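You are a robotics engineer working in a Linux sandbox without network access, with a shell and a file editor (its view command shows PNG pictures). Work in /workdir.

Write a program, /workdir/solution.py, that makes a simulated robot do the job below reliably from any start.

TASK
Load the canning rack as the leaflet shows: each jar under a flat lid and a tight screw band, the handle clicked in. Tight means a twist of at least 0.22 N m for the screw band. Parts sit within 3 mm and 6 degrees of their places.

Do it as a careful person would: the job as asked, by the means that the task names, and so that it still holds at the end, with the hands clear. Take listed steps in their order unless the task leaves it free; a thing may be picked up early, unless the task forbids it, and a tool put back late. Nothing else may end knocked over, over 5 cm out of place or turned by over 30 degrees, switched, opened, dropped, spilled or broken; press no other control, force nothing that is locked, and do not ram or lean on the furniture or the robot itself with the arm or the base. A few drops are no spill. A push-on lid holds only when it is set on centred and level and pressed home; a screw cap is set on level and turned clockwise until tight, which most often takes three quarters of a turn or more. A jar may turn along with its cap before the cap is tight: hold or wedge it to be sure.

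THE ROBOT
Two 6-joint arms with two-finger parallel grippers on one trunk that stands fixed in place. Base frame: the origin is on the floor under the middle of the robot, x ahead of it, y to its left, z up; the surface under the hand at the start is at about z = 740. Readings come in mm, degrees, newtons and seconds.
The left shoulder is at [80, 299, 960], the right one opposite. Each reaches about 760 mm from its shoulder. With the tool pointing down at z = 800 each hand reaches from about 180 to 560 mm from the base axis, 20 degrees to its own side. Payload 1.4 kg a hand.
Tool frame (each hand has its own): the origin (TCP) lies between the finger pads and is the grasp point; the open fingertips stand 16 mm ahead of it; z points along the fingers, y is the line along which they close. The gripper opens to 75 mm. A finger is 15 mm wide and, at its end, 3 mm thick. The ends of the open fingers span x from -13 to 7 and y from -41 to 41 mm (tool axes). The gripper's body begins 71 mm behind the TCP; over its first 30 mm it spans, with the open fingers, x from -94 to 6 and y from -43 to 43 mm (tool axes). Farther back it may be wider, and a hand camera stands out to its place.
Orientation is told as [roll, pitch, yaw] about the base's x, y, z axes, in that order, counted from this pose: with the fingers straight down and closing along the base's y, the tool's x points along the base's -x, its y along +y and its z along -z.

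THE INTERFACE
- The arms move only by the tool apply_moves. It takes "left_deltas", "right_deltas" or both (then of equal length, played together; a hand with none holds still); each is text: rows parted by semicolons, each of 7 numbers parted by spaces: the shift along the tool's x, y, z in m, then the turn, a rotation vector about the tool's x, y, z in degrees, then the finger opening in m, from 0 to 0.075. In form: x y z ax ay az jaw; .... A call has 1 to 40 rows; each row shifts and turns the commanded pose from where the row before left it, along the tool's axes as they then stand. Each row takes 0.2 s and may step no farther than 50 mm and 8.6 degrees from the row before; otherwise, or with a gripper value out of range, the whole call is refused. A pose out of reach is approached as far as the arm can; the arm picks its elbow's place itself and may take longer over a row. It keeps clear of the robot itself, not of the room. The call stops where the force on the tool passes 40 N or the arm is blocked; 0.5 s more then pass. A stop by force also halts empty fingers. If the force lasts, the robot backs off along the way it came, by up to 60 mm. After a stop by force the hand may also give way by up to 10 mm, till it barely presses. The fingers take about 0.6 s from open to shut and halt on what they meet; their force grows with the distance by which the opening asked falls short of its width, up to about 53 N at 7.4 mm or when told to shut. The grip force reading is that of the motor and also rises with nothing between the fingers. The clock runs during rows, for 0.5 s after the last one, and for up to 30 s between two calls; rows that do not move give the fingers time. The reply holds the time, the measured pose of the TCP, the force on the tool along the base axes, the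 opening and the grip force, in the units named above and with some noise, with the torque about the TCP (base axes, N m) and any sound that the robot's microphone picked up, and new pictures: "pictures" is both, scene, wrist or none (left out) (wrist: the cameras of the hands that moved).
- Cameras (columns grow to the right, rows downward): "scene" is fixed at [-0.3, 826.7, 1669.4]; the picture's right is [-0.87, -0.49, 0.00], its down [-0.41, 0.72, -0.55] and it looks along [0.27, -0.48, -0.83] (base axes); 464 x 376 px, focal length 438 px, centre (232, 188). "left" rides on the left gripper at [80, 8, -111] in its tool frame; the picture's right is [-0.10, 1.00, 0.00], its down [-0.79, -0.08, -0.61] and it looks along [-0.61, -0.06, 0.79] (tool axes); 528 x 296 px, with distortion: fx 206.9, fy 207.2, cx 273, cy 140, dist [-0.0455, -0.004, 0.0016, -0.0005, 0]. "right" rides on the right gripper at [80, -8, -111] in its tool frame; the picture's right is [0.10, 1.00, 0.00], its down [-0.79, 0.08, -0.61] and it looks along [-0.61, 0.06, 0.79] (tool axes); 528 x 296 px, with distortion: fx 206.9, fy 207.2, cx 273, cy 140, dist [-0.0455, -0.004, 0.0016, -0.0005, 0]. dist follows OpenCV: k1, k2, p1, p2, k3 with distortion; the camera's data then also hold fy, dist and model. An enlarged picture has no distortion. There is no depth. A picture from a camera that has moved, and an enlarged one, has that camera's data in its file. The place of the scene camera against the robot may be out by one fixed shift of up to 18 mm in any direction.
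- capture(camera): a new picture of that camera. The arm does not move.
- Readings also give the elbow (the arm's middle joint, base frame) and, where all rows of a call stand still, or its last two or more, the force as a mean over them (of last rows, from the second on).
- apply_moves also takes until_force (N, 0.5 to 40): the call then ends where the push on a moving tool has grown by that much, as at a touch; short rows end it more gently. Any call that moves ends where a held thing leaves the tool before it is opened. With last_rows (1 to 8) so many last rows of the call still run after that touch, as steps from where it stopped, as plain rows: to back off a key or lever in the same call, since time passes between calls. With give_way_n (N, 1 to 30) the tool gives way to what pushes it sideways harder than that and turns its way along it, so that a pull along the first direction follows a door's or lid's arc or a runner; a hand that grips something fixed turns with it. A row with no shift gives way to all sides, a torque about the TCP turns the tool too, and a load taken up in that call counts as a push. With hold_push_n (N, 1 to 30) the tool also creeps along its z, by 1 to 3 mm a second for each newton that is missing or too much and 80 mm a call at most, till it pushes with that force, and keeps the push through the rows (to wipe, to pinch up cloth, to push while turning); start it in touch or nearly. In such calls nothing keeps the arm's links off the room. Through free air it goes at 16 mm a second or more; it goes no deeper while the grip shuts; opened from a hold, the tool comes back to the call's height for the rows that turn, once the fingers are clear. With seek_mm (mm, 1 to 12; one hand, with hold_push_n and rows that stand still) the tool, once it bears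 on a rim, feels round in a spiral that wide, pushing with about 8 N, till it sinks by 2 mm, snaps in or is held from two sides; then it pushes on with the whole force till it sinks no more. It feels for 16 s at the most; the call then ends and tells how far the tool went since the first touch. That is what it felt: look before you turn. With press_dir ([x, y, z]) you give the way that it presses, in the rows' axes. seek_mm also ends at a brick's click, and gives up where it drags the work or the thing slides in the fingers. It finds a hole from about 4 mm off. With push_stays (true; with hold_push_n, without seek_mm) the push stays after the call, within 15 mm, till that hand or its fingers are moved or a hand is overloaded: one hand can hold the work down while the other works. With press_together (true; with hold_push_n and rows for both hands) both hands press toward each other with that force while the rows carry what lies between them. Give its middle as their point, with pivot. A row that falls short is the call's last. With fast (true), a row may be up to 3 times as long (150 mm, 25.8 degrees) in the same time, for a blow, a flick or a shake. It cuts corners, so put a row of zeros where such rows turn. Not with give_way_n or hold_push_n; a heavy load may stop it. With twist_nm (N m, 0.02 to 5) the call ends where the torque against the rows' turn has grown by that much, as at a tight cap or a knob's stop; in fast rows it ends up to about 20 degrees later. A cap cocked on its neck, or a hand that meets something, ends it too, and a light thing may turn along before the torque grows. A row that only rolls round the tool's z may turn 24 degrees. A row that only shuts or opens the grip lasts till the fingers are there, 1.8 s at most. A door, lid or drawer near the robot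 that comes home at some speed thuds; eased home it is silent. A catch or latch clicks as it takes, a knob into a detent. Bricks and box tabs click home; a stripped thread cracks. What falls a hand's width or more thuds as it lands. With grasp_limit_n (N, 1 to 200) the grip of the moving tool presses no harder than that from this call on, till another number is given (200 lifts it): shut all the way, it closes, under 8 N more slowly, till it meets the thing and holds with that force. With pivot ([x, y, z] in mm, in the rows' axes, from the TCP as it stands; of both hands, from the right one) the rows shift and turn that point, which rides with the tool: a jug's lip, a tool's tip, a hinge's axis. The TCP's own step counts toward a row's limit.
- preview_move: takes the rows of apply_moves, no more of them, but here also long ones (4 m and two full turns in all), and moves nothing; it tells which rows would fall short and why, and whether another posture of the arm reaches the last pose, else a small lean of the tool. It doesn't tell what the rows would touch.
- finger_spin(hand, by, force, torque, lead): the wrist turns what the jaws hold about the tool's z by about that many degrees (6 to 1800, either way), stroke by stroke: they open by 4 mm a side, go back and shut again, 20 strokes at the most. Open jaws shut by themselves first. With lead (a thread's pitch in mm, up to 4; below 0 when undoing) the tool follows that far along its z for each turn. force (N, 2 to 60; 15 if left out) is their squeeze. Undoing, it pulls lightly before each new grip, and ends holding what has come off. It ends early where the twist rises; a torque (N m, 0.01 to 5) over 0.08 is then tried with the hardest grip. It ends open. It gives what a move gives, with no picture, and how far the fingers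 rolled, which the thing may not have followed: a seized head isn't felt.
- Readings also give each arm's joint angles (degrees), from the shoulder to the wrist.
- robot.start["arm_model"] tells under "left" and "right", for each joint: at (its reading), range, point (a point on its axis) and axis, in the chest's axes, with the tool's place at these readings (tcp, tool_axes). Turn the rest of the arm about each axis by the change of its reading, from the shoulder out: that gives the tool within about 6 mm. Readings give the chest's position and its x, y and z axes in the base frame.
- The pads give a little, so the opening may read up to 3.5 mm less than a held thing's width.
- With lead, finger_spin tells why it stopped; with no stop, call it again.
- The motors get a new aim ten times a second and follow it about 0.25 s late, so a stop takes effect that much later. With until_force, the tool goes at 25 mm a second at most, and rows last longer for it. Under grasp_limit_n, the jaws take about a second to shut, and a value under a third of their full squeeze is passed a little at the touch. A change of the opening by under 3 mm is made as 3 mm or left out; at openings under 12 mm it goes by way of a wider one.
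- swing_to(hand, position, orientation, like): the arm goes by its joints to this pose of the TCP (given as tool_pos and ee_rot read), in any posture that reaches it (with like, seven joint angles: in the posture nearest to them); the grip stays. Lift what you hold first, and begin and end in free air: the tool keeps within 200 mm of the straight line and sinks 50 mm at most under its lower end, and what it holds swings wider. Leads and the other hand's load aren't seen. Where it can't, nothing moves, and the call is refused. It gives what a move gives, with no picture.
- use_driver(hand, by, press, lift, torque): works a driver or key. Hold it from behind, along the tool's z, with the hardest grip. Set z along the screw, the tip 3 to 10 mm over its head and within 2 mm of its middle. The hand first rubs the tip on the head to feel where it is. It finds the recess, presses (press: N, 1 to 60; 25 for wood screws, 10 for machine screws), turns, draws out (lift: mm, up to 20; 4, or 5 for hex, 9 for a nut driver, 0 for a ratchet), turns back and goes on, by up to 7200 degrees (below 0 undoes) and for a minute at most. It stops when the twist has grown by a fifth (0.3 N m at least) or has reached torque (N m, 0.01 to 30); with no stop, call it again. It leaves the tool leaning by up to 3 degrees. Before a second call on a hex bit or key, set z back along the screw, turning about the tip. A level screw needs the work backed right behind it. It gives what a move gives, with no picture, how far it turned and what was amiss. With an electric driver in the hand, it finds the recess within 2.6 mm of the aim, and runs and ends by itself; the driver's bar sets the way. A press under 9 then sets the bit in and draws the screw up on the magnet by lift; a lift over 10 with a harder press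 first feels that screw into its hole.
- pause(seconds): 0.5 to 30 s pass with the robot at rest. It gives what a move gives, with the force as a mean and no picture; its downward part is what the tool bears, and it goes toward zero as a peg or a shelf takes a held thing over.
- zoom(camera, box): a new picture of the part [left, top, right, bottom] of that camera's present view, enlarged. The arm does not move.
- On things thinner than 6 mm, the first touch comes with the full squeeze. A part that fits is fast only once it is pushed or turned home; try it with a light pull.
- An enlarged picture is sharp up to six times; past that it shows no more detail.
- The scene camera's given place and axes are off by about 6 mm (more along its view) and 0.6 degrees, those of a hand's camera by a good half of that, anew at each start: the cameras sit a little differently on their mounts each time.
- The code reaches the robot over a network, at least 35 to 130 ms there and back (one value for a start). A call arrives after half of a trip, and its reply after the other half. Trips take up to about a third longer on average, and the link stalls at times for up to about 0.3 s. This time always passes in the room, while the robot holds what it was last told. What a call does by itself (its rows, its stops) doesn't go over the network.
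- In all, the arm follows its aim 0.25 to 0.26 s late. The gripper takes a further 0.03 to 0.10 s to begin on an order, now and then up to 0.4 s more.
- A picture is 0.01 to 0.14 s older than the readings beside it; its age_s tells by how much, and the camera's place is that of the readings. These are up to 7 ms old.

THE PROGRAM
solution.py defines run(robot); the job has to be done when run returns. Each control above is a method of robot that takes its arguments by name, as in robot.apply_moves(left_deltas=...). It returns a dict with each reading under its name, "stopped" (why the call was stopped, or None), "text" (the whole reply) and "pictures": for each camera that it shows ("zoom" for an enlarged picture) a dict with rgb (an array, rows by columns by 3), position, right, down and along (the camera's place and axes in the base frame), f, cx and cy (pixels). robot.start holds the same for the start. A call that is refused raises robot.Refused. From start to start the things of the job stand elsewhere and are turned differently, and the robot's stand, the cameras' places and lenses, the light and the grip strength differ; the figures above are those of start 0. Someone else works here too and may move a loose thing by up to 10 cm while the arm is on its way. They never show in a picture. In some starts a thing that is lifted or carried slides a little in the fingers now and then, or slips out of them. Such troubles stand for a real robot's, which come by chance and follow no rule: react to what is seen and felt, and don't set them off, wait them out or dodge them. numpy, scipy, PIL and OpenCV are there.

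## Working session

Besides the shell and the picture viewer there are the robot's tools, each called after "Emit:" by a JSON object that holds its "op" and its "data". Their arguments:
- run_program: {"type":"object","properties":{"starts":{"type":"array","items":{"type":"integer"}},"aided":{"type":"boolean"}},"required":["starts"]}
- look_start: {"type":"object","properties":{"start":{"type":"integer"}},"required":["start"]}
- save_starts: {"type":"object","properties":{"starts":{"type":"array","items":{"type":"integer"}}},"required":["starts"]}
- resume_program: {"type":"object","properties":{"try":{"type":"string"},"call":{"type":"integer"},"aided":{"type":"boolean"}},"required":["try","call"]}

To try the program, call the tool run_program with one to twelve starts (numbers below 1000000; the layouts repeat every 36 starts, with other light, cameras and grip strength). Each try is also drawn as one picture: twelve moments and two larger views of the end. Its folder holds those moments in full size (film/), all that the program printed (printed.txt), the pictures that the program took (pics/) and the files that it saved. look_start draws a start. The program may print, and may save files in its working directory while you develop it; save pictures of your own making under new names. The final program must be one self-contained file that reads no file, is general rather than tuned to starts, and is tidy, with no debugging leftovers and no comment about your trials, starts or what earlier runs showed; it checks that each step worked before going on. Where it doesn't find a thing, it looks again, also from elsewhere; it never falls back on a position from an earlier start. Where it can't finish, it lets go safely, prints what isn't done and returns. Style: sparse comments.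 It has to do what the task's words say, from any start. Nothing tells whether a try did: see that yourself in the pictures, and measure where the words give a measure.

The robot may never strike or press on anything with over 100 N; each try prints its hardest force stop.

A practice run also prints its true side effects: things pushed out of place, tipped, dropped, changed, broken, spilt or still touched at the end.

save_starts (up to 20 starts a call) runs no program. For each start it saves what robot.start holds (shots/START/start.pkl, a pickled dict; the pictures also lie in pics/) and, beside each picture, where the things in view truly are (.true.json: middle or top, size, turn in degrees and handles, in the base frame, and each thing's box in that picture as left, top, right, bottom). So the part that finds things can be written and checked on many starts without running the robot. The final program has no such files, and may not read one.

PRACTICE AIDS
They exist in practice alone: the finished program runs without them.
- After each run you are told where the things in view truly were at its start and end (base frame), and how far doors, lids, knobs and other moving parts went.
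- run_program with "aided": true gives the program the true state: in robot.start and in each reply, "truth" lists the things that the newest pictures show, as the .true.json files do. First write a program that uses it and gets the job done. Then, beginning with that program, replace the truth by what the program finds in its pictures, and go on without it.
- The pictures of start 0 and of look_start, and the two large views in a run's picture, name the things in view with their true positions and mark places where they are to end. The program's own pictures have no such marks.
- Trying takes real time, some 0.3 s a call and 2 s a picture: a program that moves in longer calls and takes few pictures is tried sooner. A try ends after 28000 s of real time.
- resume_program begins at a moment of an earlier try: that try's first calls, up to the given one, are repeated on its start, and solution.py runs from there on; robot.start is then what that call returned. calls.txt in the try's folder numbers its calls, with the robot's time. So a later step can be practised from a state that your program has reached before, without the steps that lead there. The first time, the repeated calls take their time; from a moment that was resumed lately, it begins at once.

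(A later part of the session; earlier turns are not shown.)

```bash
cd /workdir/dev; cat m_job.py
```

```text
# ---------------------------------------------------------------- knowing the table

RADIUS = {"jar": 28.0, "lid": 24.5, "band": 27.5, "handle": 14.0, "lying": 46.0, "post": 12.0}
HEIGHT = {"jar": 74.0, "lid": 5.0, "band": 14.0, "handle": 160.0}
LEVEL = {"jar": BOARD + 74, "lid": BOARD + 22, "band": BOARD + 10}
GRIP_DEPTH = {"jar": 30.0, "lid": 3.5, "band": 9.0, "handle": 27.0}
GRIP_WIDTH = {"jar": (51, 58), "lid": (44.5, 50), "band": (50.5, 56.5), "handle": (22, 30)}
RING_TOP, JAR_TOP = PLATE + 31, PLATE + 74
EMPTY, JAR, LID, BAND, TIGHT = range(5)
TILTS = (5, 10, 15, 20, 25, 30, 34, 38, 41, 44, 46)
# Hand, distance and bearing from the arm's base, height, tilt, turn of the hand
JAR_VIEWS = [("left", 290, 25, 990, 0, 0), ("left", 430, 20, 990, 12, 0), ("left", 420, 48, 990, 15, 0),
             ("left", 270, 58, 990, 0, 0), ("left", 380, 72, 990, 10, 0), ("left", 480, 35, 980, 25, 0),
             ("left", 220, 35, 990, -8, 0), ("left", 400, 5, 1000, 15, 30)]
LID_VIEWS = [("left", 330, -40, 960, 0, 0), ("left", 450, -42, 940, 12, 0), ("left", 400, -60, 950, 8, 0),
             ("left", 470, -26, 940, 18, 0), ("left", 250, -55, 960, -5, 0), ("left", 520, -45, 920, 22, 0)]
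RIGHT_VIEWS = [("right", 330, 25, 960, 0, 0), ("right", 450, 15, 940, 15, 0), ("right", 450, 35, 940, 15, 0),
               ("right", 430, 52, 940, 20, 0), ("right", 400, 50, 960, 0, 70), ("right", 400, 50, 960, 10, -30)]
FAR_VIEWS = [("right", 530, 15, 900, 22, 0), ("right", 530, 33, 900, 22, 0), ("right", 400, 5, 930, 5, 0)]
PARKED = {"left": ("left", 260, 45, 1010, 0, 0), "right": ("right", 250, -30, 1010, 0, 0)}


@dataclass(eq=False)
class Thing:
    kind: str
    place: np.ndarray
    merit: float = 1.0
    heading: float = 0.0
    lean: float = 0.0


def grip_point(kind, tilt):
    """Where the middle of a thing's top lies in the tool's axes when it is held well."""
    down = np.array([np.sin(np.radians(tilt)), 0, np.cos(np.radians(tilt))])
    return np.array([min(tilt / 20, 1) * 3.5 - 0.5, 0, 15.5]) - GRIP_DEPTH[kind] * down


def solid(kind):
    if kind == "handle":
        return np.concatenate([circle(14), circle(14, -37)] + [circle(4, z, 90) for z in np.linspace(-60, -HEIGHT[kind], 6)])
    return np.r_[circle(RADIUS[kind]), circle(RADIUS[kind], -HEIGHT[kind])]


class Table:
    """What stands where, and how the arms get about without touching it."""

    def __init__(self, robot):
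        self.left, self.right = Arm(robot, "left"), Arm(robot, "right")
        self.rack, self.plate = None, PLATE
        self.things, self.spots = [], []
        self.stage = [EMPTY] * 6
        self.working = self.right

    def ring(self, k, z):
        return at_height(self.rack, z + self.plate - PLATE) + polar(RING_RADIUS, self.rack[2] + 60 * k)

    def loose(self, kind):
        return [t for t in self.things if t.kind == kind]

    def obstacles(self, skip=None):
        rows = [(*t.place[:2], RADIUS[t.kind], t.place[2] + 28 * (t.kind == "lying")) for t in self.things]
        rows += [(*self.ring(k, 0)[:2], 29, JAR_TOP + 5) for k in range(6) if self.stage[k] > EMPTY]
        rows = [r for r in rows if skip is None or flat(r[:2] - skip[:2]) > 15]
        return np.array(rows + [(0, 0, 0, 0) if self.rack is None else (*self.rack[:2], 125, RING_TOP)])

    def gap(self, arm, poses, obstacles, opening, carried=True):
        """The least distance between the hand, in any of these poses, and what stands about."""
        fingers, body = arm.shape(opening)
        local = np.r_[body, arm.held if carried else arm.held[:0], fingers]
        points = np.array([p + local @ axes.T for p, axes in poses])
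        apart = np.maximum(flat(points[..., None, :2] - obstacles[:, :2]) - obstacles[:, 2], points[..., None, 2] - obstacles[:, 3])
        return min(apart.min(), points[:, :-len(fingers), 2].min() - BOARD)

    def travel(self, arm, p, axes, wait=4):
        """Moves through free air, as low and direct as what stands about allows."""
        if self.working is not arm:
            self.park(self.working)
            self.working = arm
        start, end, obstacles = arm.pose(), (arm.drawn_in(p, axes), axes), self.obstacles()
        wanted = min(20, self.gap(arm, [start], obstacles, arm.jaw), self.gap(arm, [end], obstacles, arm.jaw)) - 1
        paths = []
        for lift, lane in ((-999, 999), (0, 999), (30, 999), (60, 999), (30, 340), (100, 999), (100, 340), (160, 340)):
            z = min(max(start[0][2], end[0][2]) + lift, 1030)
            raised = [(arm.drawn_in(at_height(q, max(q[2], z)), a, lane), a) for q, a in (start, end)]
            corners = [start] + [c for c, e in zip(raised, (start, end)) if np.linalg.norm(c[0] - e[0]) > 8] + [end]
            path = [pose for a, b in zip(corners, corners[1:]) for pose in arm.line(a, b, 40)]
            fine = [pose for a, b in zip(corners, corners[1:]) for pose in arm.line(a, b, 10)]
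            paths.append((self.gap(arm, fine, obstacles, arm.jaw) - 50 * (not all(arm.reaches(*q, 0) for q in path)), path))
            if paths[-1][0] >= wanted:
                break
        gap, path = max(paths, key=lambda option: option[0])
        self.log("travel", len(paths), gap, wanted)  #D
        arm.follow(path, wait)

    def go(self, viewpoint, wait=5):
        hand, distance, turn, z, tilt, yaw = viewpoint
        arm = getattr(self, hand)
        self.travel(arm, at_height(arm.base, z) + polar(distance, turn), tool(turn + yaw, tilt), wait)
        return arm

    def park(self, arm):
        self.working = arm
        self.go(PARKED[arm.hand], 0)

    def standing(self):
        """The jars on the board and in the rack, which hide what is behind them."""
        tops = [t.place for t in self.loose("jar")] + [self.ring(k, JAR_TOP + 3) for k in range(6) if self.stage[k] > EMPTY]
        return [top + solid("jar") for top in tops]

    def allowed(self, p):
        """On the table and within reach, but neither on the rack nor on the leaflet behind it."""
        dx, dy = p[:2] - self.rack[:2]
        near = min(self.left.distance(p), self.right.distance(p)) < 730
        return near and p[0] > 170 and np.hypot(dx, dy) > 130 and not (dx > 130 and -130 < dy < 170)

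    def note(self, kind, merit, place, heading=0.0):
        same = [t for t in self.loose(kind) if flat(t.place - place) < 1.4 * RADIUS[kind] + 5]
        if all(merit > t.merit for t in same):
            self.things = [t for t in self.things if t not in same] + [Thing(kind, place, merit, heading)]

    def scan(self, view, kinds):
        for kind in kinds:
            if kind == "handle":
                found = find_knob(view, self.allowed)
            elif kind == "lying":
                found = find_lying(view.without(*self.standing()), self.allowed)
            else:
                found = find_round(view, kind, LEVEL[kind], self.allowed)
            for fit in found:
                self.note(kind, *fit)
        self.log("scan", [(t.kind, t.place, t.merit) for t in self.things if t.kind in kinds])  #D

    def search(self, viewpoints, kinds, enough, enlarged=False):
        for viewpoint in viewpoints:
            if enough():
                break
            arm = self.go(viewpoint)
            for box in ([70, 0, 290, 135], [240, 0, 460, 135], [170, 90, 380, 215]) if enlarged else (None,):
                self.scan(arm.blinded(View(arm.picture(box), *arm.camera())), kinds)

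    def forget(self, *kinds):
        self.things = [t for t in self.things if t.kind not in kinds]

    def aim_at(self, arm, target, yaw, tilt, distance, lowest):
        """Brings the camera to where the target shows in the free half of its picture."""
        for extra in range(0, 30, 3):
            axes = tool(arm.heading(target) + yaw, tilt + extra)
            p = target - axes @ (arm.mount + distance * np.array([-0.3, 0, 0.954]))
            p[2] = max(p[2], lowest)
            if arm.reaches(p, axes):
                break
        self.travel(arm, p, axes, 6)

    def rack_view(self, arm, radius=135):
        return arm.look(at_height(self.rack, PLATE) + circle(radius))

    def calibrate_left(self):
        arm, sightings, fingers = self.left, [], False
        for distance, turn, tilt in ((300, -8, 0), (400, -8, 10), (300, 20, 0), (300, -35, 0), (230, -8, 0), (450, -8, 20)):
            self.go(("left", distance, turn, 1000, tilt, 0), 6)
            fingers = fingers or arm.find_fingers()
            view = arm.look()
            found = match_rack(view, arm.base + polar(distance + 90, turn), 260, np.arange(0, 60, 3))
            if found and fingers:
                sightings.append(arm.sighting(view, *found))
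                self.rack, _ = arm.calibrate(sightings, found[0], False)
                break
        else:
            raise Failed("the rack is not to be seen")
        plans = [(70, 0, 300), (35, 15, 260), (0, 25, 240), (-70, 0, 300), (0, 0, 230), (-40, 10, 280), (0, -8, 300), (50, 5, 320)]
        for count, (yaw, tilt, distance) in enumerate(plans):
            if count >= 5 and len(sightings) >= 6:
                break
            self.aim_at(arm, at_height(self.rack, PLATE), yaw, tilt, distance, 885 if abs(yaw) < 30 else 935)
            view = self.rack_view(arm, 160 if count == 0 else 135)
            found = match_rack(view, self.rack, 190, self.rack[2] + np.array([-6, -3, 0, 3, 6]))
            if found:
                sightings.append(arm.sighting(view, *found))
                self.rack, misfit = arm.calibrate(sightings, self.rack, False)
                self.log("cal", len(found[1]), self.rack, misfit)  #D
        if len(sightings) < 4:
            raise Failed("the rack shows too seldom to measure the arm by it")

    def calibrate_right(self):
        arm, sightings, views, fingers = self.right, [], [], False
        for viewpoint in RIGHT_VIEWS:
            self.go(viewpoint, 6)
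            fingers = fingers or arm.find_fingers()
            views.append((arm.look(), arm.state()))
            view = self.rack_view(arm, 145 if sightings else 175)
            found = match_rack(view, self.rack, 210, self.rack[2] + np.array([-6, -3, 0, 3, 6]))
            if found:
                sightings.append(arm.sighting(view, *found))
                _, misfit = arm.calibrate(sightings, self.rack, True)
                self.log("cal right", len(found[1]), misfit)  #D
        for view, state in views[:4]:
            self.scan(view.placed(*arm.camera(state)), ("lid", "band"))

    def track(self, view, within=14, turn=3.0, least=4):
        rack, plate, count = track_rack(view.without(*self.standing()), self.rack, within, turn)
        self.log("track", count, rack - self.rack, plate)  #D
        if count >= least:
            self.rack, self.plate = rack, plate
        return count >= least

    def find_rack(self):
        """Looks for the rack again, where it was and round about."""
        for yaw, tilt, distance in ((0, 0, 300), (40, 5, 300), (-40, 5, 300), (0, 15, 330)):
            self.aim_at(self.left, at_height(self.rack, PLATE), yaw, tilt, distance, 900 if len(self.left.held) == 0 else 950)
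            if self.track(self.rack_view(self.left, 150), 20, 6.0, 6) or self.track(self.left.look(), 120, 28.0, 7):
                return
        raise Failed("the rack is not to be seen")

    def stance(self, arm, kind, place, tilts, lift=25.0, opening=75.0, across=None):
        """Cost, yaw and tilt of the best way for the hand to be round a thing at this place."""
        obstacles, best = self.obstacles(place), None
        for tilt in tilts:
            for turn in (0, 15, -15, 30, -30, 45, -45, 60, -60, 75, -75, 90, -90):
                yaw = arm.heading(place) + turn
                axes = tool(yaw, tilt)
                cost = abs(tilt - 10) + 0.15 * abs(turn) + (0 if across is None else 150 * abs(axes[:, 1] @ across))
                p = place - axes @ grip_point(kind, tilt)
                if (best is None or cost < best[0]) and arm.reaches(p, axes) and arm.reaches(p + lift * UP, axes, 0):
                    gap = self.gap(arm, [(p, axes), (p + 15 * UP, axes)], obstacles, opening, False)
                    cost += 4 * max(0, 10 - gap)
                    if gap > 0 and (best is None or cost < best[0]):
                        best = cost, yaw, tilt
        return best

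    def free_spots(self, near):
        """Level places where things have stood, and between them, with the roomiest and nearest first."""
        known = [s for s in self.spots if flat(s - near) < 330]
        places = [at_height((a + b) / 2, BOARD) for a, b in itertools.combinations_with_replacement(known, 2)]
        obstacles = self.obstacles()
        room = [(flat(p[:2] - obstacles[:, :2]) - obstacles[:, 2]).min() for p in places]
        order = np.argsort([self.left.distance(p) - 6 * min(r, 55) for p, r in zip(places, room)])
        return [places[i] for i in order if room[i] > 42]
```

```bash
cd /workdir/dev; cat m_work.py; cat m_dev.py; cat t2.py
```

```text
# ---------------------------------------------------------------- the job

@dataclass
class Hold:
    """A thing in the hand: the middle of its top and its axis in the tool's axes, and where it came from."""
    kind: str
    tilt: float
    top: np.ndarray
    axis: np.ndarray
    origin: np.ndarray


class Job(Table):
    def __init__(self, robot):
        super().__init__(robot)
        self.hold, self.handle_in = None, False

    def locate(self, arm, kind, guess, within=16, depth=6.0):
        reach = RADIUS[kind] + within + 4
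        view = arm.look(guess + circle(reach, 4), guess + circle(reach, -40 if kind == "handle" else -10))
        if kind == "handle":
            merit, centre = measure_knob(view, guess, within, depth)
            self.log("locate", kind, centre, merit)  #D
            return (centre, UP) if merit > 0.45 else None
        centre, axes, share = measure(view, kind, guess, within, depth)
        self.log("locate", kind, centre, share, lean_of(axes[:, 2]), coloured_like(view, kind, centre, axes))  #D
        return (centre, axes[:, 2]) if share > (0.5 if coloured_like(view, kind, centre, axes) else 0.85) else None

    def holding(self, arm, kind):
        low, high = GRIP_WIDTH[kind]
        return low < arm.width < high

    def release(self, arm, opening=75.0):
        arm.grip(opening)
        arm.load, arm.held, self.hold = 0.0, arm.held[:0], None

    def pick(self, arm, thing, tilts):
        """Looks at a thing from close by, takes it and lifts it a little."""
        kind, axis = thing.kind, UP
        above = GRIP_DEPTH[kind] + (35 if kind == "lid" else 28)
        arm.jaw = 75.0
        for _ in range(3):
            plan = self.stance(arm, kind, thing.place, tilts, across=axis * [1, 1, 0] if thing.lean > 5 else None)
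            if plan is None:
                raise Failed(f"no way to grip the {kind}")
            axes, top = tool(*plan[1:]), grip_point(kind, plan[2])
            self.travel(arm, thing.place + above * UP - axes @ top, axes)
            found = self.locate(arm, kind, thing.place)
            if found is None:
                self.things.remove(thing)
                raise Failed(f"the {kind} is not where it was")
            same = flat(found[0] - thing.place) < 10 and (thing.lean > 5 or lean_of(found[1]) < 5)
            thing.place, axis, thing.lean = *found, lean_of(found[1])
            if same:
                break
        self.log("pick", kind, thing.place, plan)  #D
        place = thing.place + GRIP_DEPTH[kind] * (UP - axis)
        arm.settle(place + (GRIP_DEPTH[kind] + 6) * UP, top, axes, 2.0, 6.0, 20.0)
        arm.settle(place, top, axes, 1.0, {"lid": 1.0, "band": 1.8}.get(kind, 3.0))
        self.log("at", arm.point(top) - place)  #D
        arm.grip(0.0)
        p, axes = arm.pose()
        self.log("width", arm.width)  #D
        if not self.holding(arm, kind):
            self.release(arm)
            arm.rise(above)
            raise Failed(f"the fingers missed the {kind}")
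        self.things.remove(thing)
        if kind == "lid" and thing.place[2] > BOARD + 14:
            self.things.append(Thing("post", thing.place - 3 * UP))
        if kind in ("lid", "jar") or (kind == "band" and thing.lean < 3 and arm.distance(place) < 560):
            self.spots.append(thing.place)
        top, axis = (thing.place - p) @ axes * [1, 0, 1], axis @ axes * [1, 0, 1]
        self.hold = Hold(kind, plan[2], top, axis / np.linalg.norm(axis), thing.place)
        arm.load = {"jar": 2.5, "handle": 0.7}.get(kind, 0.0)
        arm.held = top + solid(kind) @ tool(0, plan[2])
        arm.rise(45 if kind == "handle" else 32, 10.0)

    def check_hold(self, arm, view):
        """Measures anew how the thing sits in the fingers."""
        hold, (p, axes) = self.hold, arm.pose()
        if not self.holding(arm, hold.kind):
            raise Failed(f"the {hold.kind} has slipped out")
        centre, own, share = measure(view, hold.kind, p + axes @ hold.top, 8, 4.0, levelling(axes @ hold.axis).T)
        self.log("hold", hold.top, (centre - p) @ axes, share, rotvec(own))  #D
        if share > 0.55:
            hold.top, hold.axis = (centre - p) @ axes, own[:, 2] @ axes

    def put_down(self, arm, spots):
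        """Sets the held thing on a free part of a board."""
        hold = self.hold
        for spot in spots:
            place = spot + HEIGHT[hold.kind] * UP
            plan = self.stance(arm, hold.kind, place, [hold.tilt])
            if plan:
                axes = tool(*plan[1:])
                self.travel(arm, place + 35 * UP - axes @ hold.top, axes, 1)
                arm.settle(place + 6 * UP, hold.top, axes, 2.0, 5.0)
                arm.move(place - 4 * UP - axes @ hold.top, axes, 4.0)
                self.things.append(Thing(hold.kind, at_height(arm.point(hold.top), place[2]), 2.0))
                self.release(arm)
                arm.rise(GRIP_DEPTH[hold.kind] + 25)
                return
        raise Failed(f"no room to put the {hold.kind} down")

    def fetch(self, kind, target):
        """Takes the handiest thing of a kind in a way that suits the target; brings it nearer first if need be."""
        tilts = [t for t in TILTS if self.stance(self.left, kind, target, [t], 45, 64)]
        for _ in range(3):
            things = sorted(self.find(kind), key=lambda t: self.left.distance(t.place) + 400 * (t.merit < 0.45) + 10 * t.lean)
            thing = next((t for t in things if t.lean < 5 and self.stance(self.left, kind, t.place, tilts)), None)
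            arm = self.left
            if thing:
                self.pick(arm, thing, tilts)
                if thing.lean < 5:
                    return
            else:
                options = [(plan[0] + 50 * (t.merit < 0.45), t, a) for t in things for a in (self.left, self.right)
                           for plan in [self.stance(a, kind, t.place, TILTS)] if plan]
                if not options:
                    self.draw_nearer(things[0])
                    continue
                _, thing, arm = min(options, key=lambda option: option[0])
                self.pick(arm, thing, TILTS)
            spots = self.free_spots(thing.place)
            self.put_down(arm, (s for s in spots if self.stance(self.left, kind, s + HEIGHT[kind] * UP, tilts)))
        raise Failed(f"no {kind} could be brought within reach")

    def draw_nearer(self, thing):
        raise Failed(f"a {thing.kind} lies out of reach")

    def find(self, kind):
        """The loose things of a kind; the table is searched if none is known."""
        views = {"jar": JAR_VIEWS, "handle": JAR_VIEWS, "lid": LID_VIEWS, "band": LID_VIEWS[:4] + FAR_VIEWS}[kind]
        kinds = ("jar", "lying") if kind == "jar" else (kind,)

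        def enough():
            return any(t.merit > 0.45 for k in kinds for t in self.loose(k))

        self.search(views, kinds, enough)
        self.search(views, kinds, lambda: any(self.loose(k) for k in kinds), True)
        self.search(LID_VIEWS[:4] + JAR_VIEWS[:4], kinds, lambda: any(self.loose(k) for k in kinds))
        if kind == "jar" and not self.loose("jar") and self.loose("lying"):
            self.stand_up(max(self.loose("lying"), key=lambda t: t.merit))
        if not self.loose(kind):
            raise Failed(f"no {kind} is to be seen")
        return self.loose(kind)

    def stand_up(self, thing):
        raise Failed("a jar lies on its side")

    def approach(self, target, yaw, ahead, above):
        """Carries the held thing to where the camera sees the target past it."""
        hold = self.hold
        axes = tool(yaw, hold.tilt)
        offset = -axes @ [ahead, 0, above]
        self.travel(self.left, target + at_height(offset, max(offset[2], 0.9 * above)) - axes @ hold.top, axes)
        return axes

    def load_jar(self, k):
        arm = self.left
        self.fetch("jar", self.ring(k, JAR_TOP))
        hold = self.hold
        for attempt, shift in enumerate(([0, 0], [0, 0], [2.5, 0], [-2.5, 0], [0, 2.5], [0, -2.5])):
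            plan = self.stance(arm, "jar", self.ring(k, JAR_TOP), [hold.tilt], 45, 64)
            if plan is None:
                raise Failed("the ring is out of reach")
            axes = self.approach(self.ring(k, JAR_TOP), plan[1], 20, 95)
            self.check_hold(arm, arm.look(arm.point(hold.top) + circle(38)))
            if not self.track(self.rack_view(arm).without(arm.point(hold.top) + 1.05 * solid("jar")), least=4 + attempt % 2):
                self.find_rack()
                self.approach(self.ring(k, JAR_TOP), plan[1], 0, 60)
            foot, ring = hold.top - HEIGHT["jar"] * hold.axis, self.ring(k, RING_TOP) + [*shift, 0]
            arm.settle(ring + 9 * UP, foot, axes, 0.7, 5.0, 20.0)
            arm.settle(ring + 2 * UP, foot, axes, 0.5, 9.0)
            self.log("over ring", arm.point(foot) - ring)  #D
            arm.move(ring - 14 * UP - axes @ foot, axes, 5.0)
            self.log("in ring", arm.point(foot) - ring)  #D
            if arm.point(foot)[2] < ring[2] - 7:
                break
            arm.rise(30)
        else:
            raise Failed("the jar does not go into its ring")
        arm.settle(self.ring(k, PLATE - 3), foot, axes, 1.0, 20.0, 6.0)
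        self.log("down", arm.point(foot) - self.ring(k, PLATE))  #D
        self.release(arm)
        self.stage[k] = JAR
        arm.rise(60, wait=4)
        found = self.locate(arm, "jar", self.ring(k, JAR_TOP), 8, 3.0)
        if found is None or flat(found[0] - self.ring(k, 0)) > 8:
            self.stage[k] = EMPTY
            self.review()

    def over_jar(self, k, yaw, below):
        """Carries a lid or band over a jar; gives the middle of the jar's top and the hand's axes that hold it level."""
        arm, hold = self.left, self.hold
        for _ in range(2):
            guess = self.ring(k, JAR_TOP + 2.4 * (below == "lid"))
            axes = self.approach(guess, yaw, 28, 42 + HEIGHT[hold.kind])
            view = arm.look(arm.point(hold.top) + circle(34), guess + circle(40), guess + circle(40, -10))
            self.check_hold(arm, view)
            view = view.without(arm.point(hold.top) + 1.03 * solid(hold.kind))
            centre, own, share = measure(view, below, guess, 12, 3.0)
            self.log("target", below, centre, centre - guess, share, rotvec(own))  #D
            if share > 0.5 and coloured_like(view, below, centre, own):
                if lean_of(axes @ hold.axis) > 15:
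                    raise Failed(f"the {hold.kind} has turned in the fingers")
                return centre, levelling(axes @ hold.axis) @ axes
            self.find_rack()
        raise Failed(f"the {below} in the rack is not to be seen")

    def load_lid(self, k):
        arm = self.left
        self.fetch("lid", self.ring(k, JAR_TOP))
        for _ in range(4):
            hold = self.hold
            plan = self.stance(arm, "lid", self.ring(k, JAR_TOP), [hold.tilt], 45, 64)
            if plan is None:
                raise Failed("the jar is out of reach")
            mouth, axes = self.over_jar(k, plan[1], "jar")
            mouth[2] = self.ring(k, JAR_TOP)[2]
            tips = max(hold.axis @ (hold.top - [x, 0, 15.5]) for x in (-6, 5))
            rest = mouth + max(2.4, tips) * UP
            arm.settle(rest + 9 * UP, hold.top, axes, 0.6, 4.0, 15.0)
            arm.settle(rest + 3 * UP, hold.top, axes, 0.35, 2.0)
            arm.settle(rest - 0.5 * UP, hold.top, axes, 0.35, 1.5)
            self.log("lid at", tips, arm.point(hold.top) - rest)  #D
            self.release(arm, 60.0)
            self.stage[k] = LID
            arm.jaw = 75.0
            arm.rise(45, 8.0, 4)
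            found = self.locate(arm, "lid", mouth + 2.4 * UP, 14, 3.0)
            if found is None:
                self.stage[k] = JAR
                raise Failed("the lid did not stay on its jar")
            self.log("lid off", found[0] - mouth, lean_of(found[1]))  #D
            return

    def stroke_range(self, place, tilt, roll=0.0):
        """The yaws between which the hand can turn a band, with the jar leaning sideways by roll."""
        arm, obstacles, ends = self.left, self.obstacles(place), []
        for way in (1, -1):
            turn = -5
            while turn < 95:
                pose = self.band_pose(place, arm.heading(place) + way * (turn + 5), tilt, roll, grip_point("band", tilt))
                if not arm.reaches(*pose) or self.gap(arm, [pose], obstacles, 66, False) < 6:
                    break
                turn += 5
            ends.append(arm.heading(place) + way * turn)
        return ends

    def band_pose(self, place, yaw, tilt, roll, top):
        """The tool's pose when it holds a band whose jar leans in its ring, standing on the edge of its foot."""
        lean, a = rot(polar(roll, yaw)), np.radians(abs(roll))
        pivot = self.plate + 29.5
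        along = place[2] - self.plate - (29.5 - 28 * np.sin(a)) / np.cos(a)
        axes = lean @ tool(yaw, tilt)
        return at_height(place, pivot) + along * lean[:, 2] - axes @ top, axes

    def turn_band(self, place, tilt, top, start, end, press):
        yaws = np.linspace(start, end, int(abs(end - start) / 7.5) + 2)[1:]
        self.left.follow([self.band_pose(place, yaw, tilt, 0, top) for yaw in yaws], 2, -press * UP)

    def regrip(self, place, yaw, tilt):
        """Lets the band go, swings the open hand back and takes it anew."""
        arm, top = self.left, grip_point("band", tilt)
        arm.move(arm.pose()[0], wait=0)
        self.release(arm, 70.0)
        start, end = arm.pose(), self.band_pose(place, yaw, tilt, 0, top)
        middle = arm.point(top)
        poses = arm.line((middle, start[1]), (place, end[1]), 30, 8.0)
        arm.follow([(p - axes @ top, axes) for p, axes in poses], 2)
        arm.trim(place, top, 1.0)
        if abs(arm.point(top)[2] - place[2]) > 2:
            arm.settle(place, top, end[1], 1.0, 2.0)
        arm.grip(0.0)
        self.log("regrip", arm.point(top) - place, arm.width)  #D
        if not self.holding(arm, "band"):
            raise Failed("the fingers missed the band on its jar")
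        return top

    def twist(self, top):
        """The torque that the hand feels about the band's axis."""
        reply, (p, axes) = self.left.reply, self.left.pose()
        force = np.array(reply.get("left_mean force", reply["left_force"]), float)
        return np.array(reply["left_torque"]) - np.cross(axes @ top, force) / 1000

    def load_band(self, k):
        arm = self.left
        self.fetch("band", self.ring(k, JAR_TOP))
        hold = self.hold
        start, end = self.stroke_range(self.ring(k, JAR_TOP + 10), hold.tilt)
        start = min(start, arm.heading(self.ring(k, 0)) + 60)
        lid, axes = self.over_jar(k, start, "lid")
        riding, entered = lid + 14 * UP, lid + 6.5 * UP
        arm.settle(riding + 8 * UP, hold.top, axes, 0.6, 4.0, 15.0)
        arm.settle(riding + 2 * UP, hold.top, axes, 0.3, 2.0)
        for dz in (-2, -5, -8):
            arm.settle(riding + dz * UP, hold.top, axes, 0.3, 20.0)
            self.log("band down", arm.point(hold.top) - entered)  #D
        self.stage[k] = BAND
        self.turn_band(entered, hold.tilt, hold.top, start, end, 6.0)
        self.log("first stroke", start - end, arm.point(hold.top) - entered, self.twist(hold.top))  #D
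        arm.move(arm.pose()[0], wait=0)
        self.release(arm, 70.0)
        self.screw(k, lid, start - end)

    def band_height(self, k, lid):
        arm = self.left
        arm.jaw = 75.0
        arm.rise(40, 12.0, 4)
        found = self.locate(arm, "band", lid + 5 * UP, 12, 6.0)
        self.log("band height", found and found[0] - lid)  #D
        if found is None:
            raise Failed("the band did not stay on its jar")
        return found

    def screw(self, k, lid, turned):
        arm = self.left
        ranges = {tilt: self.stroke_range(lid + 4 * UP, tilt) for tilt in TILTS[:8]}
        tilt = max(ranges, key=lambda t: ranges[t][0] - ranges[t][1] - t)
        start, end = ranges[tilt]
        self.log("strokes", tilt, start - end)  #D
        for _ in range(5):
            place, axis = self.band_height(k, lid)
            left = (place[2] - lid[2] - 1.5) * 80
            if left < 60 and turned > 400:
                break
            axes, top = tool(start, tilt), grip_point("band", tilt)
            self.travel(arm, place + 25 * UP - axes @ top, axes, 0)
            arm.settle(place, top, axes, 1.0, 2.0)
            count = int(np.ceil(min(max(left + 40, 440 - turned), 300 if lean_of(axis) > 3 else 999) / (start - end)))
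            for n in range(count):
                top = self.regrip(place, start, tilt)
                place = at_height(place, max(place[2] - (start - end) / 80, lid[2] + 1.5))
                self.turn_band(place, tilt, top, start, end, 14.0)
                turned += start - end
                self.log("stroke", turned, arm.point(top) - lid, self.twist(top))  #D
            arm.move(arm.pose()[0], wait=0)
            self.release(arm, 70.0)
        else:
            raise Failed("the band does not go down its thread")
        self.tighten(k, place)

    def tighten(self, k, place):
        """Wedges the jar by leaning it in its ring, so that it can't turn along, and twists the band tight."""
        arm = self.left
        plans = [(min(a - b, 70) - 0.5 * tilt, tilt, way, (a + b) / 2 + min(a - b, 70) / 2, (a + b) / 2 - min(a - b, 70) / 2)
                 for tilt in TILTS[:9] for way in (1, -1) for a, b in [self.stroke_range(place, tilt, 16 * way)]]
        _, tilt, way, start, end = max(plans)
        self.log("wedge plan", tilt, way, start - end)  #D
        axes, top = tool(start, tilt), grip_point("band", tilt)
        self.travel(arm, place + 25 * UP - axes @ top, axes, 0)
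        arm.settle(place, top, axes, 1.0, 2.0)
        for _ in range(4):
            self.regrip(place, start, tilt)
            here, yaw, moment, twist = at_height(place, arm.point(top)[2]), start - 10, 0.0, 0.0
            arm.follow([self.band_pose(here, start - 10 * t, tilt, 13 * way * t, top) for t in (0.2, 0.4, 0.6, 0.8, 1)], 1, -12 * UP)
            while twist < 0.42 and yaw > end + 12:
                axis = arm.pose()[1] @ (UP @ tool(0, tilt))
                roll = way * min(max(lean_of(axis), 13) + 1, 19)
                moment = min(moment + 0.15, 0.75)
                arm.follow([self.band_pose(here, y, tilt, roll, top) for y in (yaw - 2.5, yaw - 5)], 2, -12 * UP, polar(way * moment, yaw - 5))
                yaw -= 5
                axis = arm.pose()[1] @ (UP @ tool(0, tilt))
                twist = self.twist(top) @ axis
                self.log("wedge", yaw - start, lean_of(axis), twist, self.twist(top), arm.reply.get("left_mean force"), self.peek(place))  #D
            arm.follow([self.band_pose(here, yaw - 12 * t, tilt, roll * (1 - t), top) for t in np.linspace(0.15, 1, 7)], 2, -5 * UP)
            arm.settle(here, top, tool(yaw - 12, tilt), 0.6, 9.0)
            if twist >= 0.42:
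                break
        else:
            raise Failed("the band does not get tight")
        self.release(arm, 70.0)
        self.stage[k] = TIGHT
        arm.jaw = 75.0
        arm.rise(40, 12.0, 4)
        self.locate(arm, "band", place, 12, 6.0)

    def review(self):
        raise Failed("review")

    def prepare(self):
        self.calibrate_left()
        self.search(JAR_VIEWS[:4], ("jar", "handle"), lambda: False)
        self.search(JAR_VIEWS[4:], ("jar", "handle"), lambda: self.loose("handle"))
        self.calibrate_right()

    def rings(self):
        return sorted(range(6), key=lambda k: self.left.distance(self.ring(k, 0)))


import pickle, time, traceback
class Logged:
    def __init__(self, robot):
        self._r = robot; self.start = robot.start; self.Refused = robot.Refused; self._n = 0; self.note = None; self.clock = 0; self.truth = []
        self._f = open('log.pkl', 'wb'); self._put('start', {}, robot.start)
    def _put(self, name, kw, r):
        d = dict(r); d['wall'] = time.time(); d['cpu'] = time.process_time(); d['note'] = self.note; self.note = None; d['pictures'] = {c: {k: v for k, v in p.items() if k != 'rgb'} for c, p in (r.get('pictures') or {}).items()}
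        self.clock = r.get('clock', self.clock)
        if r.get('pictures'): self.truth = r.get('truth') or []
        pickle.dump((self._n, name, kw, d), self._f); self._f.flush()
    def __getattr__(self, name):
        fn = getattr(self._r, name)
        def call(**kw):
            self._n += 1
            try: r = fn(**kw)
            except self.Refused as e:
                LOG.write(f"{self._n} !! refused {name} {e}\n"); self._put(name, kw, dict(text=str(e))); raise
            self._put(name, kw, r)
            extra = [l for l in r.get('text', '').splitlines() if not l.startswith(('left_', 'right_', 'clock', 'chest', 'left joints', 'right joints'))]
            if name not in ('zoom', 'capture', 'preview_move') and (r.get('stopped') or extra): LOG.write(f"{self._n} !! {name} {r.get('stopped')} {extra}\n")
            return r
        return call
LOG = open('notes.txt', 'w', buffering=1); STATES = open('states.pkl', 'wb')
def fmt(v):
    if isinstance(v, (float, np.floating)): return f'{v:.2f}'
    if isinstance(v, np.ndarray): return '[' + ' '.join(f'{x:.{2 if np.abs(v).max() < 1.5 else 1}f}' for x in v.ravel()) + ']'
    if isinstance(v, (list, tuple)): return '(' + ' '.join(map(fmt, v)) + ')'
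    return str(v)
def _log(self, *a):
    r = self.left.robot; LOG.write(f'{r._n} {r.clock:.0f}s ' + ' '.join(map(fmt, a)) + '\n')
def _true(self, name, near):
    c = [t for t in self.left.robot.truth if name in t['name']]
    if not c: return None
    t = min(c, key=lambda t: flat(np.array(t['centre']) - near)); return [int(v) for v in t['centre'] + [t['yaw'], t['tilt']]]
def _peek(self, near):
    if not AIDED: return ''
    self.left.picture([200, 20, 340, 160]); j, b, r = _true(self, 'jelly', near), _true(self, 'band', near), _true(self, 'rack', near)
    return 'jar', j, 'band', b, 'rel', j and b and wrap(b[3] - j[3]), 'rack', r
def _save(self):
    strip = lambda a: {k: v for k, v in a.__dict__.items() if k not in ('robot', 'lens', 'reply')}
    d = {k: v for k, v in self.__dict__.items() if k not in ('left', 'right', 'working', 'things', 'hold')}
    pickle.dump((self.left.robot._n, dict(job=d, things=[t.__dict__ for t in self.things], working=self.working.hand, left=strip(self.left), right=strip(self.right))), STATES); STATES.flush()
def _load(self, st):
    self.__dict__.update(st['job']); self.things = [Thing(**t) for t in st['things']]; self.working = getattr(self, st['working'])
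    self.left.__dict__.update(st['left']); self.right.__dict__.update(st['right'])
Table.log, Table.peek, Table.true, Table.save, Table.restore = _log, _peek, _true, _save, _load
_look = Arm.look
def _look_logged(self, *c):
    self.robot.note = dict(camera=self.camera(), pose=self.pose(), width=self.width); return _look(self, *c)
Arm.look = _look_logged
AIDED = False
def begin(robot):
    global AIDED
    AIDED = 'truth' in robot.start
    if len(robot.start.get('pictures') or {}) < 3:
        robot.start = dict(robot.start, pictures={h: robot.capture(camera=h)['pictures'][h] for h in ('left', 'right')})
    return Job(Logged(robot))
def guarded(job, f, *a):
    job.save(); job.log('==', f.__name__, *[x for x in a if isinstance(x, (int, str))])
    try: f(*a); return True
    except Exception as e:
        job.log('EXC', traceback.format_exc() if not isinstance(e, Failed) else e); print(f.__name__, a, repr(e)); return False
def bodymap(job):
    arm = job.left
    for heading in (-45, 0, 45):
        for z in (780, 850, 940):
            for tilt, turn in ((-20,0),(-10,0),(0,0),(10,0),(25,0),(45,0),(5,45),(5,-45),(5,90),(5,-90),(25,60),(25,-60)):
                if heading and (z != 850 or tilt in (-20, 25)): continue
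                p, a = arm.command; rows = []
                for d in range(380, 100, -8):
                    P, A = at_height(arm.base, z) + polar(d, heading), tool(heading + turn, tilt)
                    rows.append(' '.join(f'{v:.6f}' for v in (*(a.T @ (P - p) / 1000), *rotvec(a.T @ A), 0.075))); p, a = P, A
                arm.robot.note = (heading, z, tilt, turn)
                arm.robot.preview_move(left_deltas=';'.join(rows))
def handle(job):
    arm = job.left
    thing = max(job.find('handle'), key=lambda t: t.merit)
    socket = at_height(job.rack, 772)
    tilts = [t for t in TILTS if job.stance(arm, 'handle', socket + 175 * UP, [t], 10, 40)]
    job.pick(arm, thing, tilts); hold = job.hold
    arm.rise(10, wait=4)
    rod = lambda: arm.point(hold.top) + np.r_[circle(25, 0), circle(25, -185)]
    arm.look(rod()); arm.look(arm.point(hold.top) + np.r_[circle(20, -135), circle(20, -180)])
    axes = tool(arm.heading(socket), hold.tilt)
    job.travel(arm, socket + 200 * UP - axes @ hold.top, axes)
    job.track(job.rack_view(arm)); socket = at_height(job.rack, 772)
    tip = hold.top - 160 * hold.axis
    arm.settle(socket + 18 * UP, tip, axes, 0.5, 3.0)
    arm.look(socket + np.r_[circle(25, 0), circle(25, 45)]); arm.look(rod())
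    job.log('over socket', arm.point(tip) - socket)
    down = (-UP @ arm.command[1]).tolist()
    r = arm.robot.apply_moves(left_deltas=';'.join(['0 0 0 0 0 0 0'] * 10), hold_push_n=5, press_dir=down, pictures='none'); arm.take(r)
    job.log('touch', arm.point(tip) - socket, r['left_force']); arm.look(socket + np.r_[circle(25, 0), circle(25, 45)])
    r = arm.robot.apply_moves(left_deltas=';'.join(['0 0 0 0 0 0 0'] * 10), hold_push_n=25, seek_mm=6, press_dir=down, pictures='none'); arm.take(r)
    job.log('seek', arm.point(tip) - socket, r['left_force']); arm.look(socket + np.r_[circle(25, 0), circle(25, 45)])
    r = arm.robot.apply_moves(left_deltas=';'.join(['0 0 0 0 0 0 0'] * 15), hold_push_n=30, press_dir=down, pictures='none'); arm.take(r)
    job.log('push', arm.point(tip) - socket, r['left_force']); arm.look(rod())
    arm.resync(); job.log('resync', arm.point(tip) - socket, arm.reply['left_force'])
    top = arm.point(hold.top); job.release(arm); arm.rise(55, wait=4)
    job.locate(arm, 'handle', top, 10, 10.0); job.track(job.rack_view(arm))
def run(robot):
    job = begin(robot)
    job.left.resync(); job.right.resync()
    if abs(robot.start['left_tool_pos'][0] - 304.4) < 1: bodymap(job)
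    if not guarded(job, job.prepare): return
    job.log('things',[(t.kind,t.place,t.merit) for t in job.things])
    k = job.rings()[2]
    guarded(job, job.load_jar, k) and guarded(job, job.load_lid, k) and guarded(job, job.load_band, k)
    if job.hold or job.left.width < 74: job.release(job.left); job.left.rise(50)
    guarded(job, handle, job)
    job.save(); job.log('end')
```

```bash
cd /workdir/dev; cat tools.py sq.py pl.py f1.py; ls; ls /workdir; ls /workdir/runs 2>/dev/null | tail -5
```

```text
import pickle,glob,json,numpy as np,cv2,sys
from PIL import Image
sys.path.insert(0,'/workdir/dev')
from sheet import sheet
np.set_printoptions(precision=2,suppress=True,linewidth=170)
def rundir(n): return glob.glob('/workdir/runs/'+('%03d_start%d'%n if isinstance(n,tuple) else '%03d_*'%int(n)))[0]
def loadpic(f):
    d=json.load(open(f[:-4]+'.json')); d={k:(np.array(v) if isinstance(v,list) else v) for k,v in d.items()}
    d['rgb']=np.array(Image.open(f).convert('RGB')); d['file']=f; return d
def loadlog(n,pics=True):
    d=rundir(n); f=open(d+'/log.pkl','rb'); L=[]
    while True:
        try: L.append(pickle.load(f))
        except EOFError: break
    if pics:
        files={c:sorted(glob.glob(d+f'/pics/*_{c}.png'),key=lambda s:int(s.split('/')[-1].split('_')[0])) for c in ['scene','left','right','zoom']}
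        for e in L:
            for c,p in e[3]['pictures'].items():
                if files[c]: p['file']=files[c].pop(0)
    return L
def rgb(p):
    if 'rgb' not in p: p['rgb']=np.array(Image.open(p['file']).convert('RGB'))
    return p
def show(ims,cols=2,s=1): sheet(ims,cols,'/workdir/dev/sheet.png',s)
def pose_of(r,h):
    from scipy.spatial.transform import Rotation
    return np.array(r[h+'_tool_pos']),Rotation.from_euler('xyz',r[h+'_ee_rot'],degrees=True).as_matrix()@np.diag([-1.,1,-1])
from tools import *
exec(open('m_geo.py').read())
def sequence(run,s,a0,b0,hand='left'):
    L=loadlog((run,s),False); side=SIDE[hand]
    p,a=pose_of(L[0][3],hand)
    for n,name,kw,r in L[1:]:
        if name=='swing_to' and kw['hand']==hand: p=np.array(kw['position']); a=Rotation.from_euler('xyz',kw['orientation'],degrees=True).as_matrix()@DOWN
        if name=='apply_moves' and hand+'_deltas' in kw:
            for row in kw[hand+'_deltas'].split(';'):
                v=np.array(row.split(),float); p=p+a@v[:3]*1000; a=a@rot(v[3:6])
            P,A=pose_of(r,hand); q=inverse(side,P,A); qc=inverse(side,p,a)
            if a0<=n<=b0: print(n,len(kw[hand+'_deltas'].split(';')),P,'q',q,'lead',qc-q,np.array(r.get(hand+'_mean force',r[hand+'_force'])).round(0))
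        elif a0<=n<=b0: print(n,name,[(t['name'][-4:],t['centre'],t['tilt']) for t in r.get('truth',[]) if t['centre'][2]>780 and flat(np.array(t['centre'])-P)<60])
if __name__=='__main__': sequence(*map(int,sys.argv[1:5]),*sys.argv[5:])
from tools import *
# pl.py run[:start] cols scale [from to] : wrist/zoom pictures of a log, labelled with call numbers
a=sys.argv[1].split(':'); L=loadlog((int(a[0]),int(a[1])) if len(a)>1 else int(a[0]))
sel=sys.argv[4:]
def want(n):
    if not sel: return True
    for s in sel:
        if '-' in s:
            x,y=s.split('-')
            if int(x)<=n<=int(y): return True
        elif int(s)==n: return True
ims=[]
for n,name,kw,r in L[1:]:
    for c,p in r['pictures'].items():
        if (c!='scene' or sel) and want(n):
            im=rgb(p)['rgb'].copy(); cv2.putText(im,str(n),(4,16),0,.55,(0,255,255),2); ims.append(im)
show(ims[:30],int(sys.argv[2]),float(sys.argv[3]))
from tools import *
for f in ('m_geo.py','m_vis.py','m_arm.py'): exec(open(f).read())
def history(run,s,hand='left'):
    L=loadlog((run,s)); side=SIDE[hand]; p,a=pose_of(L[0][3],hand); q0=inverse(side,p,a); sense=np.zeros(6); big=np.zeros(6); lead=np.zeros(6); H={}; last=np.zeros(6)
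    for n,name,kw,r in L[1:]:
        if name=='swing_to' and kw['hand']==hand: p=np.array(kw['position']); a=Rotation.from_euler('xyz',kw['orientation'],degrees=True).as_matrix()@DOWN
        if name=='apply_moves' and hand+'_deltas' in kw:
            qs=[]
            for row in kw[hand+'_deltas'].split(';'):
                v=np.array(row.split(),float); qa=inverse(side,p,a); p=p+a@v[:3]*1000; a=a@rot(v[3:6]); d=inverse(side,p,a)-qa
                last=np.where(np.abs(d)>.05,d,last)
            if 'out of reach' in r['text'] or r['stopped'] or 'hold_push_n' in kw: break
        if hand+'_tool_pos' in r:
            q=inverse(side,*pose_of(r,hand)); sense=np.clip(sense+(q-q0)/.3,-1,1); big=np.where(np.abs(q-q0)>2,np.sign(q-q0),big); q0=q; lead=inverse(side,p,a)-q
        H[n]=dict(q=q0,sense=sense.copy(),big=big.copy(),lead=lead.copy(),last=last.copy())
    return L,H
if __name__=='__main__':
  out={}
  for run,s in ((18,2),(18,6),(18,7),(17,6),(17,10)):
    L,H=history(run,s); f=open(rundir((run,s))+'/states.pkl','rb'); pickle.load(f); st=pickle.load(f)[1]; rack=st['job']['rack']
    class R: start=dict(L[0][3],pictures={h:rgb(L[0][3]['pictures'][h]) for h in ('left','right')})
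    arm=Arm(R,'left'); arm.__dict__.update(st['left']); S=[]
    for n,name,kw,r in L[1:]:
        if name in('zoom','capture') and kw['camera']=='left' and r['note'] and n in H:
            h=H[n]; arm.q,arm.sense=h['q'],h['sense']; arm.load=2.5*(54.2<r['note']['width']<56)
            v=View(rgb(list(r['pictures'].values())[0]),*arm.camera())
            if flat(v.p-at_height(rack,0))>330: continue
            rk,pl,c=track_rack(v,rack,8,2.)
            if c<4: continue
            spots=dark_spots(v,rk,130); holes=rack_holes(rk); g=np.linalg.norm(spots[:,None]-holes[None],axis=-1); ids=np.nonzero(g.min(0)<2.2)[0]
            if len(ids)<4: continue
            px=v.project(spots[g.argmin(0)[ids]]); sg=arm.sighting(v,rack,ids,px); v.rgb=v.open=None; v.blurred={}; S.append((n,sg,h))
    out[run,s]=(S,rack,st['left']); print(run,s,len(S))
  pickle.dump(out,open('S18.pkl','wb'))
D16.pkl
M16.pkl
M17.pkl
S18.pkl
a1.py
a2.py
a3.py
a4.py
a5.py
a6.py
a7.py
a8.py
a9.py
b1.py
b10.py
b2.py
b3.py
b4.py
b5.py
b6.py
b7.py
b8.py
b9.py
c1.py
c2.py
c3.py
c4.py
c5.py
c6.py
c7.py
c8.py
c9.py
cal.pkl
cal0.py
cam0.py
cmd.py
cmdat.py
d1.py
d2.py
d3.py
d4.py
data.py
e1.py
e10.py
e11.py
e2.py
e3.py
e4.py
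e5.py
e6.py
e7.py
e8.py
e9.py
exp1.py
exp10.py
exp11.py
exp2.py
exp3.py
exp4.py
exp5.py
exp6.py
exp7.py
exp8.py
exp9.py
f1.py
f2.py
f3.py
f4.py
kin.py
kin0.py
logwrap.py
m_arm.py
m_cal.py
m_core.py
m_dev.py
m_geo.py
m_job.py
m_vis.py
m_work.py
mk.sh
old
pl.py
pnp0.py
rows.pkl
rs.py
sheet.png
sheet.py
sq.py
t1.py
t2.py
tools.py
__pycache__
dev
pics
runs
shots
solution.py
start0
017_start10
017_start6
018_start2
018_start6
018_start7
```

```bash
cd /workdir; cd dev; cat f2.py f3.py f4.py | head -120
```

```text
from f1 import *
D=pickle.load(open('S18.pkl','rb'))
for key,(S,rack,st) in D.items():
    arm=Arm.__new__(Arm); arm.__dict__.update(st); arm.PRIOR=Arm.PRIOR.copy(); arm.PRIOR[12]=0; arm.model=arm.PRIOR.copy()
    q = inverse(1, arm.base + [330, 0, -100], DOWN); nominal = q, weight_torques(1, q), np.zeros(6)
    def misfit(x):
        model=arm.PRIOR+x[:29]*arm.SPREAD; model[12]=0; holes=rack_holes(rack+x[29:32]); out=[]
        for i,(n,(v,state,ids,px,w),h) in enumerate(S):
            m=model.copy(); m[0]+=x[32+i]
            out.append(w@(v.placed(*arm.camera(state,m)).project(holes[ids])-px).ravel())
        return np.r_[np.concatenate(out),x[:29],x[32:]/.2,(arm.pose(nominal,model)[0]-forward(1,q)[0])/6]
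    f=least_squares(misfit,np.zeros(32+len(S)),loss='soft_l1'); print(key,np.sqrt(np.mean(f.fun**2)))
    for i,(n,sg,h) in enumerate(S): print('  ',n,len(sg[2]),'dq1 %.2f'%f.x[32+i],'q1 %.1f sense %.1f big %d lead %.2f last %.2f'%(h['q'][0],h['sense'][0],h['big'][0],h['lead'][0],h['last'][0]),'J5 %.1f %.2f J6 %.0f'%(h['sense'][4],h['lead'][4],h['q'][5]))
from f1 import *
D=pickle.load(open('S18.pkl','rb'))
def trial(name,feat,wide=1):
    tot=[];B=[]
    for key,(S,rack,st) in D.items():
        arm=Arm.__new__(Arm); arm.__dict__.update(st); SP=Arm.SPREAD.copy(); SP[12:18]*=wide
        q = inverse(1, arm.base + [330, 0, -100], DOWN); nominal = q, weight_torques(1, q), np.zeros(6)
        F=[feat(h,(sg[1][1]-weight_torques(1,h['q']))/Arm.STIFFNESS) for n,sg,h in S]
        def misfit(x):
            model=arm.PRIOR+x[:29]*SP; holes=rack_holes(rack+x[29:32])
            out=[w@(v.placed(*arm.camera((state[0],state[1],f),model)).project(holes[ids])-px).ravel() for (n,(v,state,ids,px,w),h),f in zip(S,F)]
            return np.r_[np.concatenate(out),x[:29],(arm.pose(nominal,model)[0]-forward(1,q)[0])/6]
        f=least_squares(misfit,np.zeros(32),method='lm'); tot.append(2*f.cost); B.append((arm.PRIOR+f.x[:29]*SP)[12:18])
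    print(name,np.round(tot),round(sum(tot)),np.mean(B,0).round(3),flush=True)
FR=Arm.FRICTION
one=lambda j,f:(lambda h,sag:np.where(np.isin(np.arange(6),j),f(h,sag),h['sense']))
trial('sense',lambda h,sag:h['sense'],3)
for w in (.2,.5,1.): trial('J1 lead %g'%w,one([0],lambda h,sag:np.tanh((h['lead']-sag)/FR/w)),3)
for w in (.2,.5,1.): trial('all lead %g'%w,lambda h,sag:np.tanh((h['lead']-sag)/FR/w),3)
trial('156 lead',one([0,4,5],lambda h,sag:np.tanh((h['lead']-sag)/FR/.5)),3)
trial('none',lambda h,sag:np.zeros(6),3)
from f1 import *
for run,s in ((18,2),(18,6),(18,7),(17,6),(17,10)):
    L,H=history(run,s); rows=[]; prev=None
    for n,name,kw,r in L[1:]:
        if n in H and name=='apply_moves' and 'left_deltas' in kw:
            h=H[n]
            if prev is not None and not 54.2<r['left_grip_width']<56 and not 52.8<r['left_grip_width']<54.1: rows.append((h['q']-prev['q'],h['lead'],h['last'],weight_torques(1,h['q']),h['q']))
            prev=h
    d,lead,last,tau,q=map(np.array,zip(*rows)); print(run,s)
    for j in range(6):
        out=[]
        for way in (1,-1):
            m=(d[:,j]*way>.25)&(lead[:,j]*way>0)&(np.abs(last[:,j])<3)&(last[:,j]*way>0)&(q[:,2]>27)
            if j in(1,2,3) and m.sum()>4:
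                k=np.polyfit(np.abs(tau[m,j]),lead[m,j],1); out.append('n%d med %.2f sd %.2f fit %s res %.2f tau %.1f-%.1f'%(m.sum(),np.median(lead[m,j]),lead[m,j].std(),k,(np.polyval(k,np.abs(tau[m,j]))-lead[m,j]).std(),np.abs(tau[m,j]).min(),np.abs(tau[m,j]).max()))
            elif m.any(): out.append('n%d med %.2f sd %.2f'%(m.sum(),np.median(lead[m,j]),lead[m,j].std()))
        print('  J%d'%(j+1),' | '.join(out))
```

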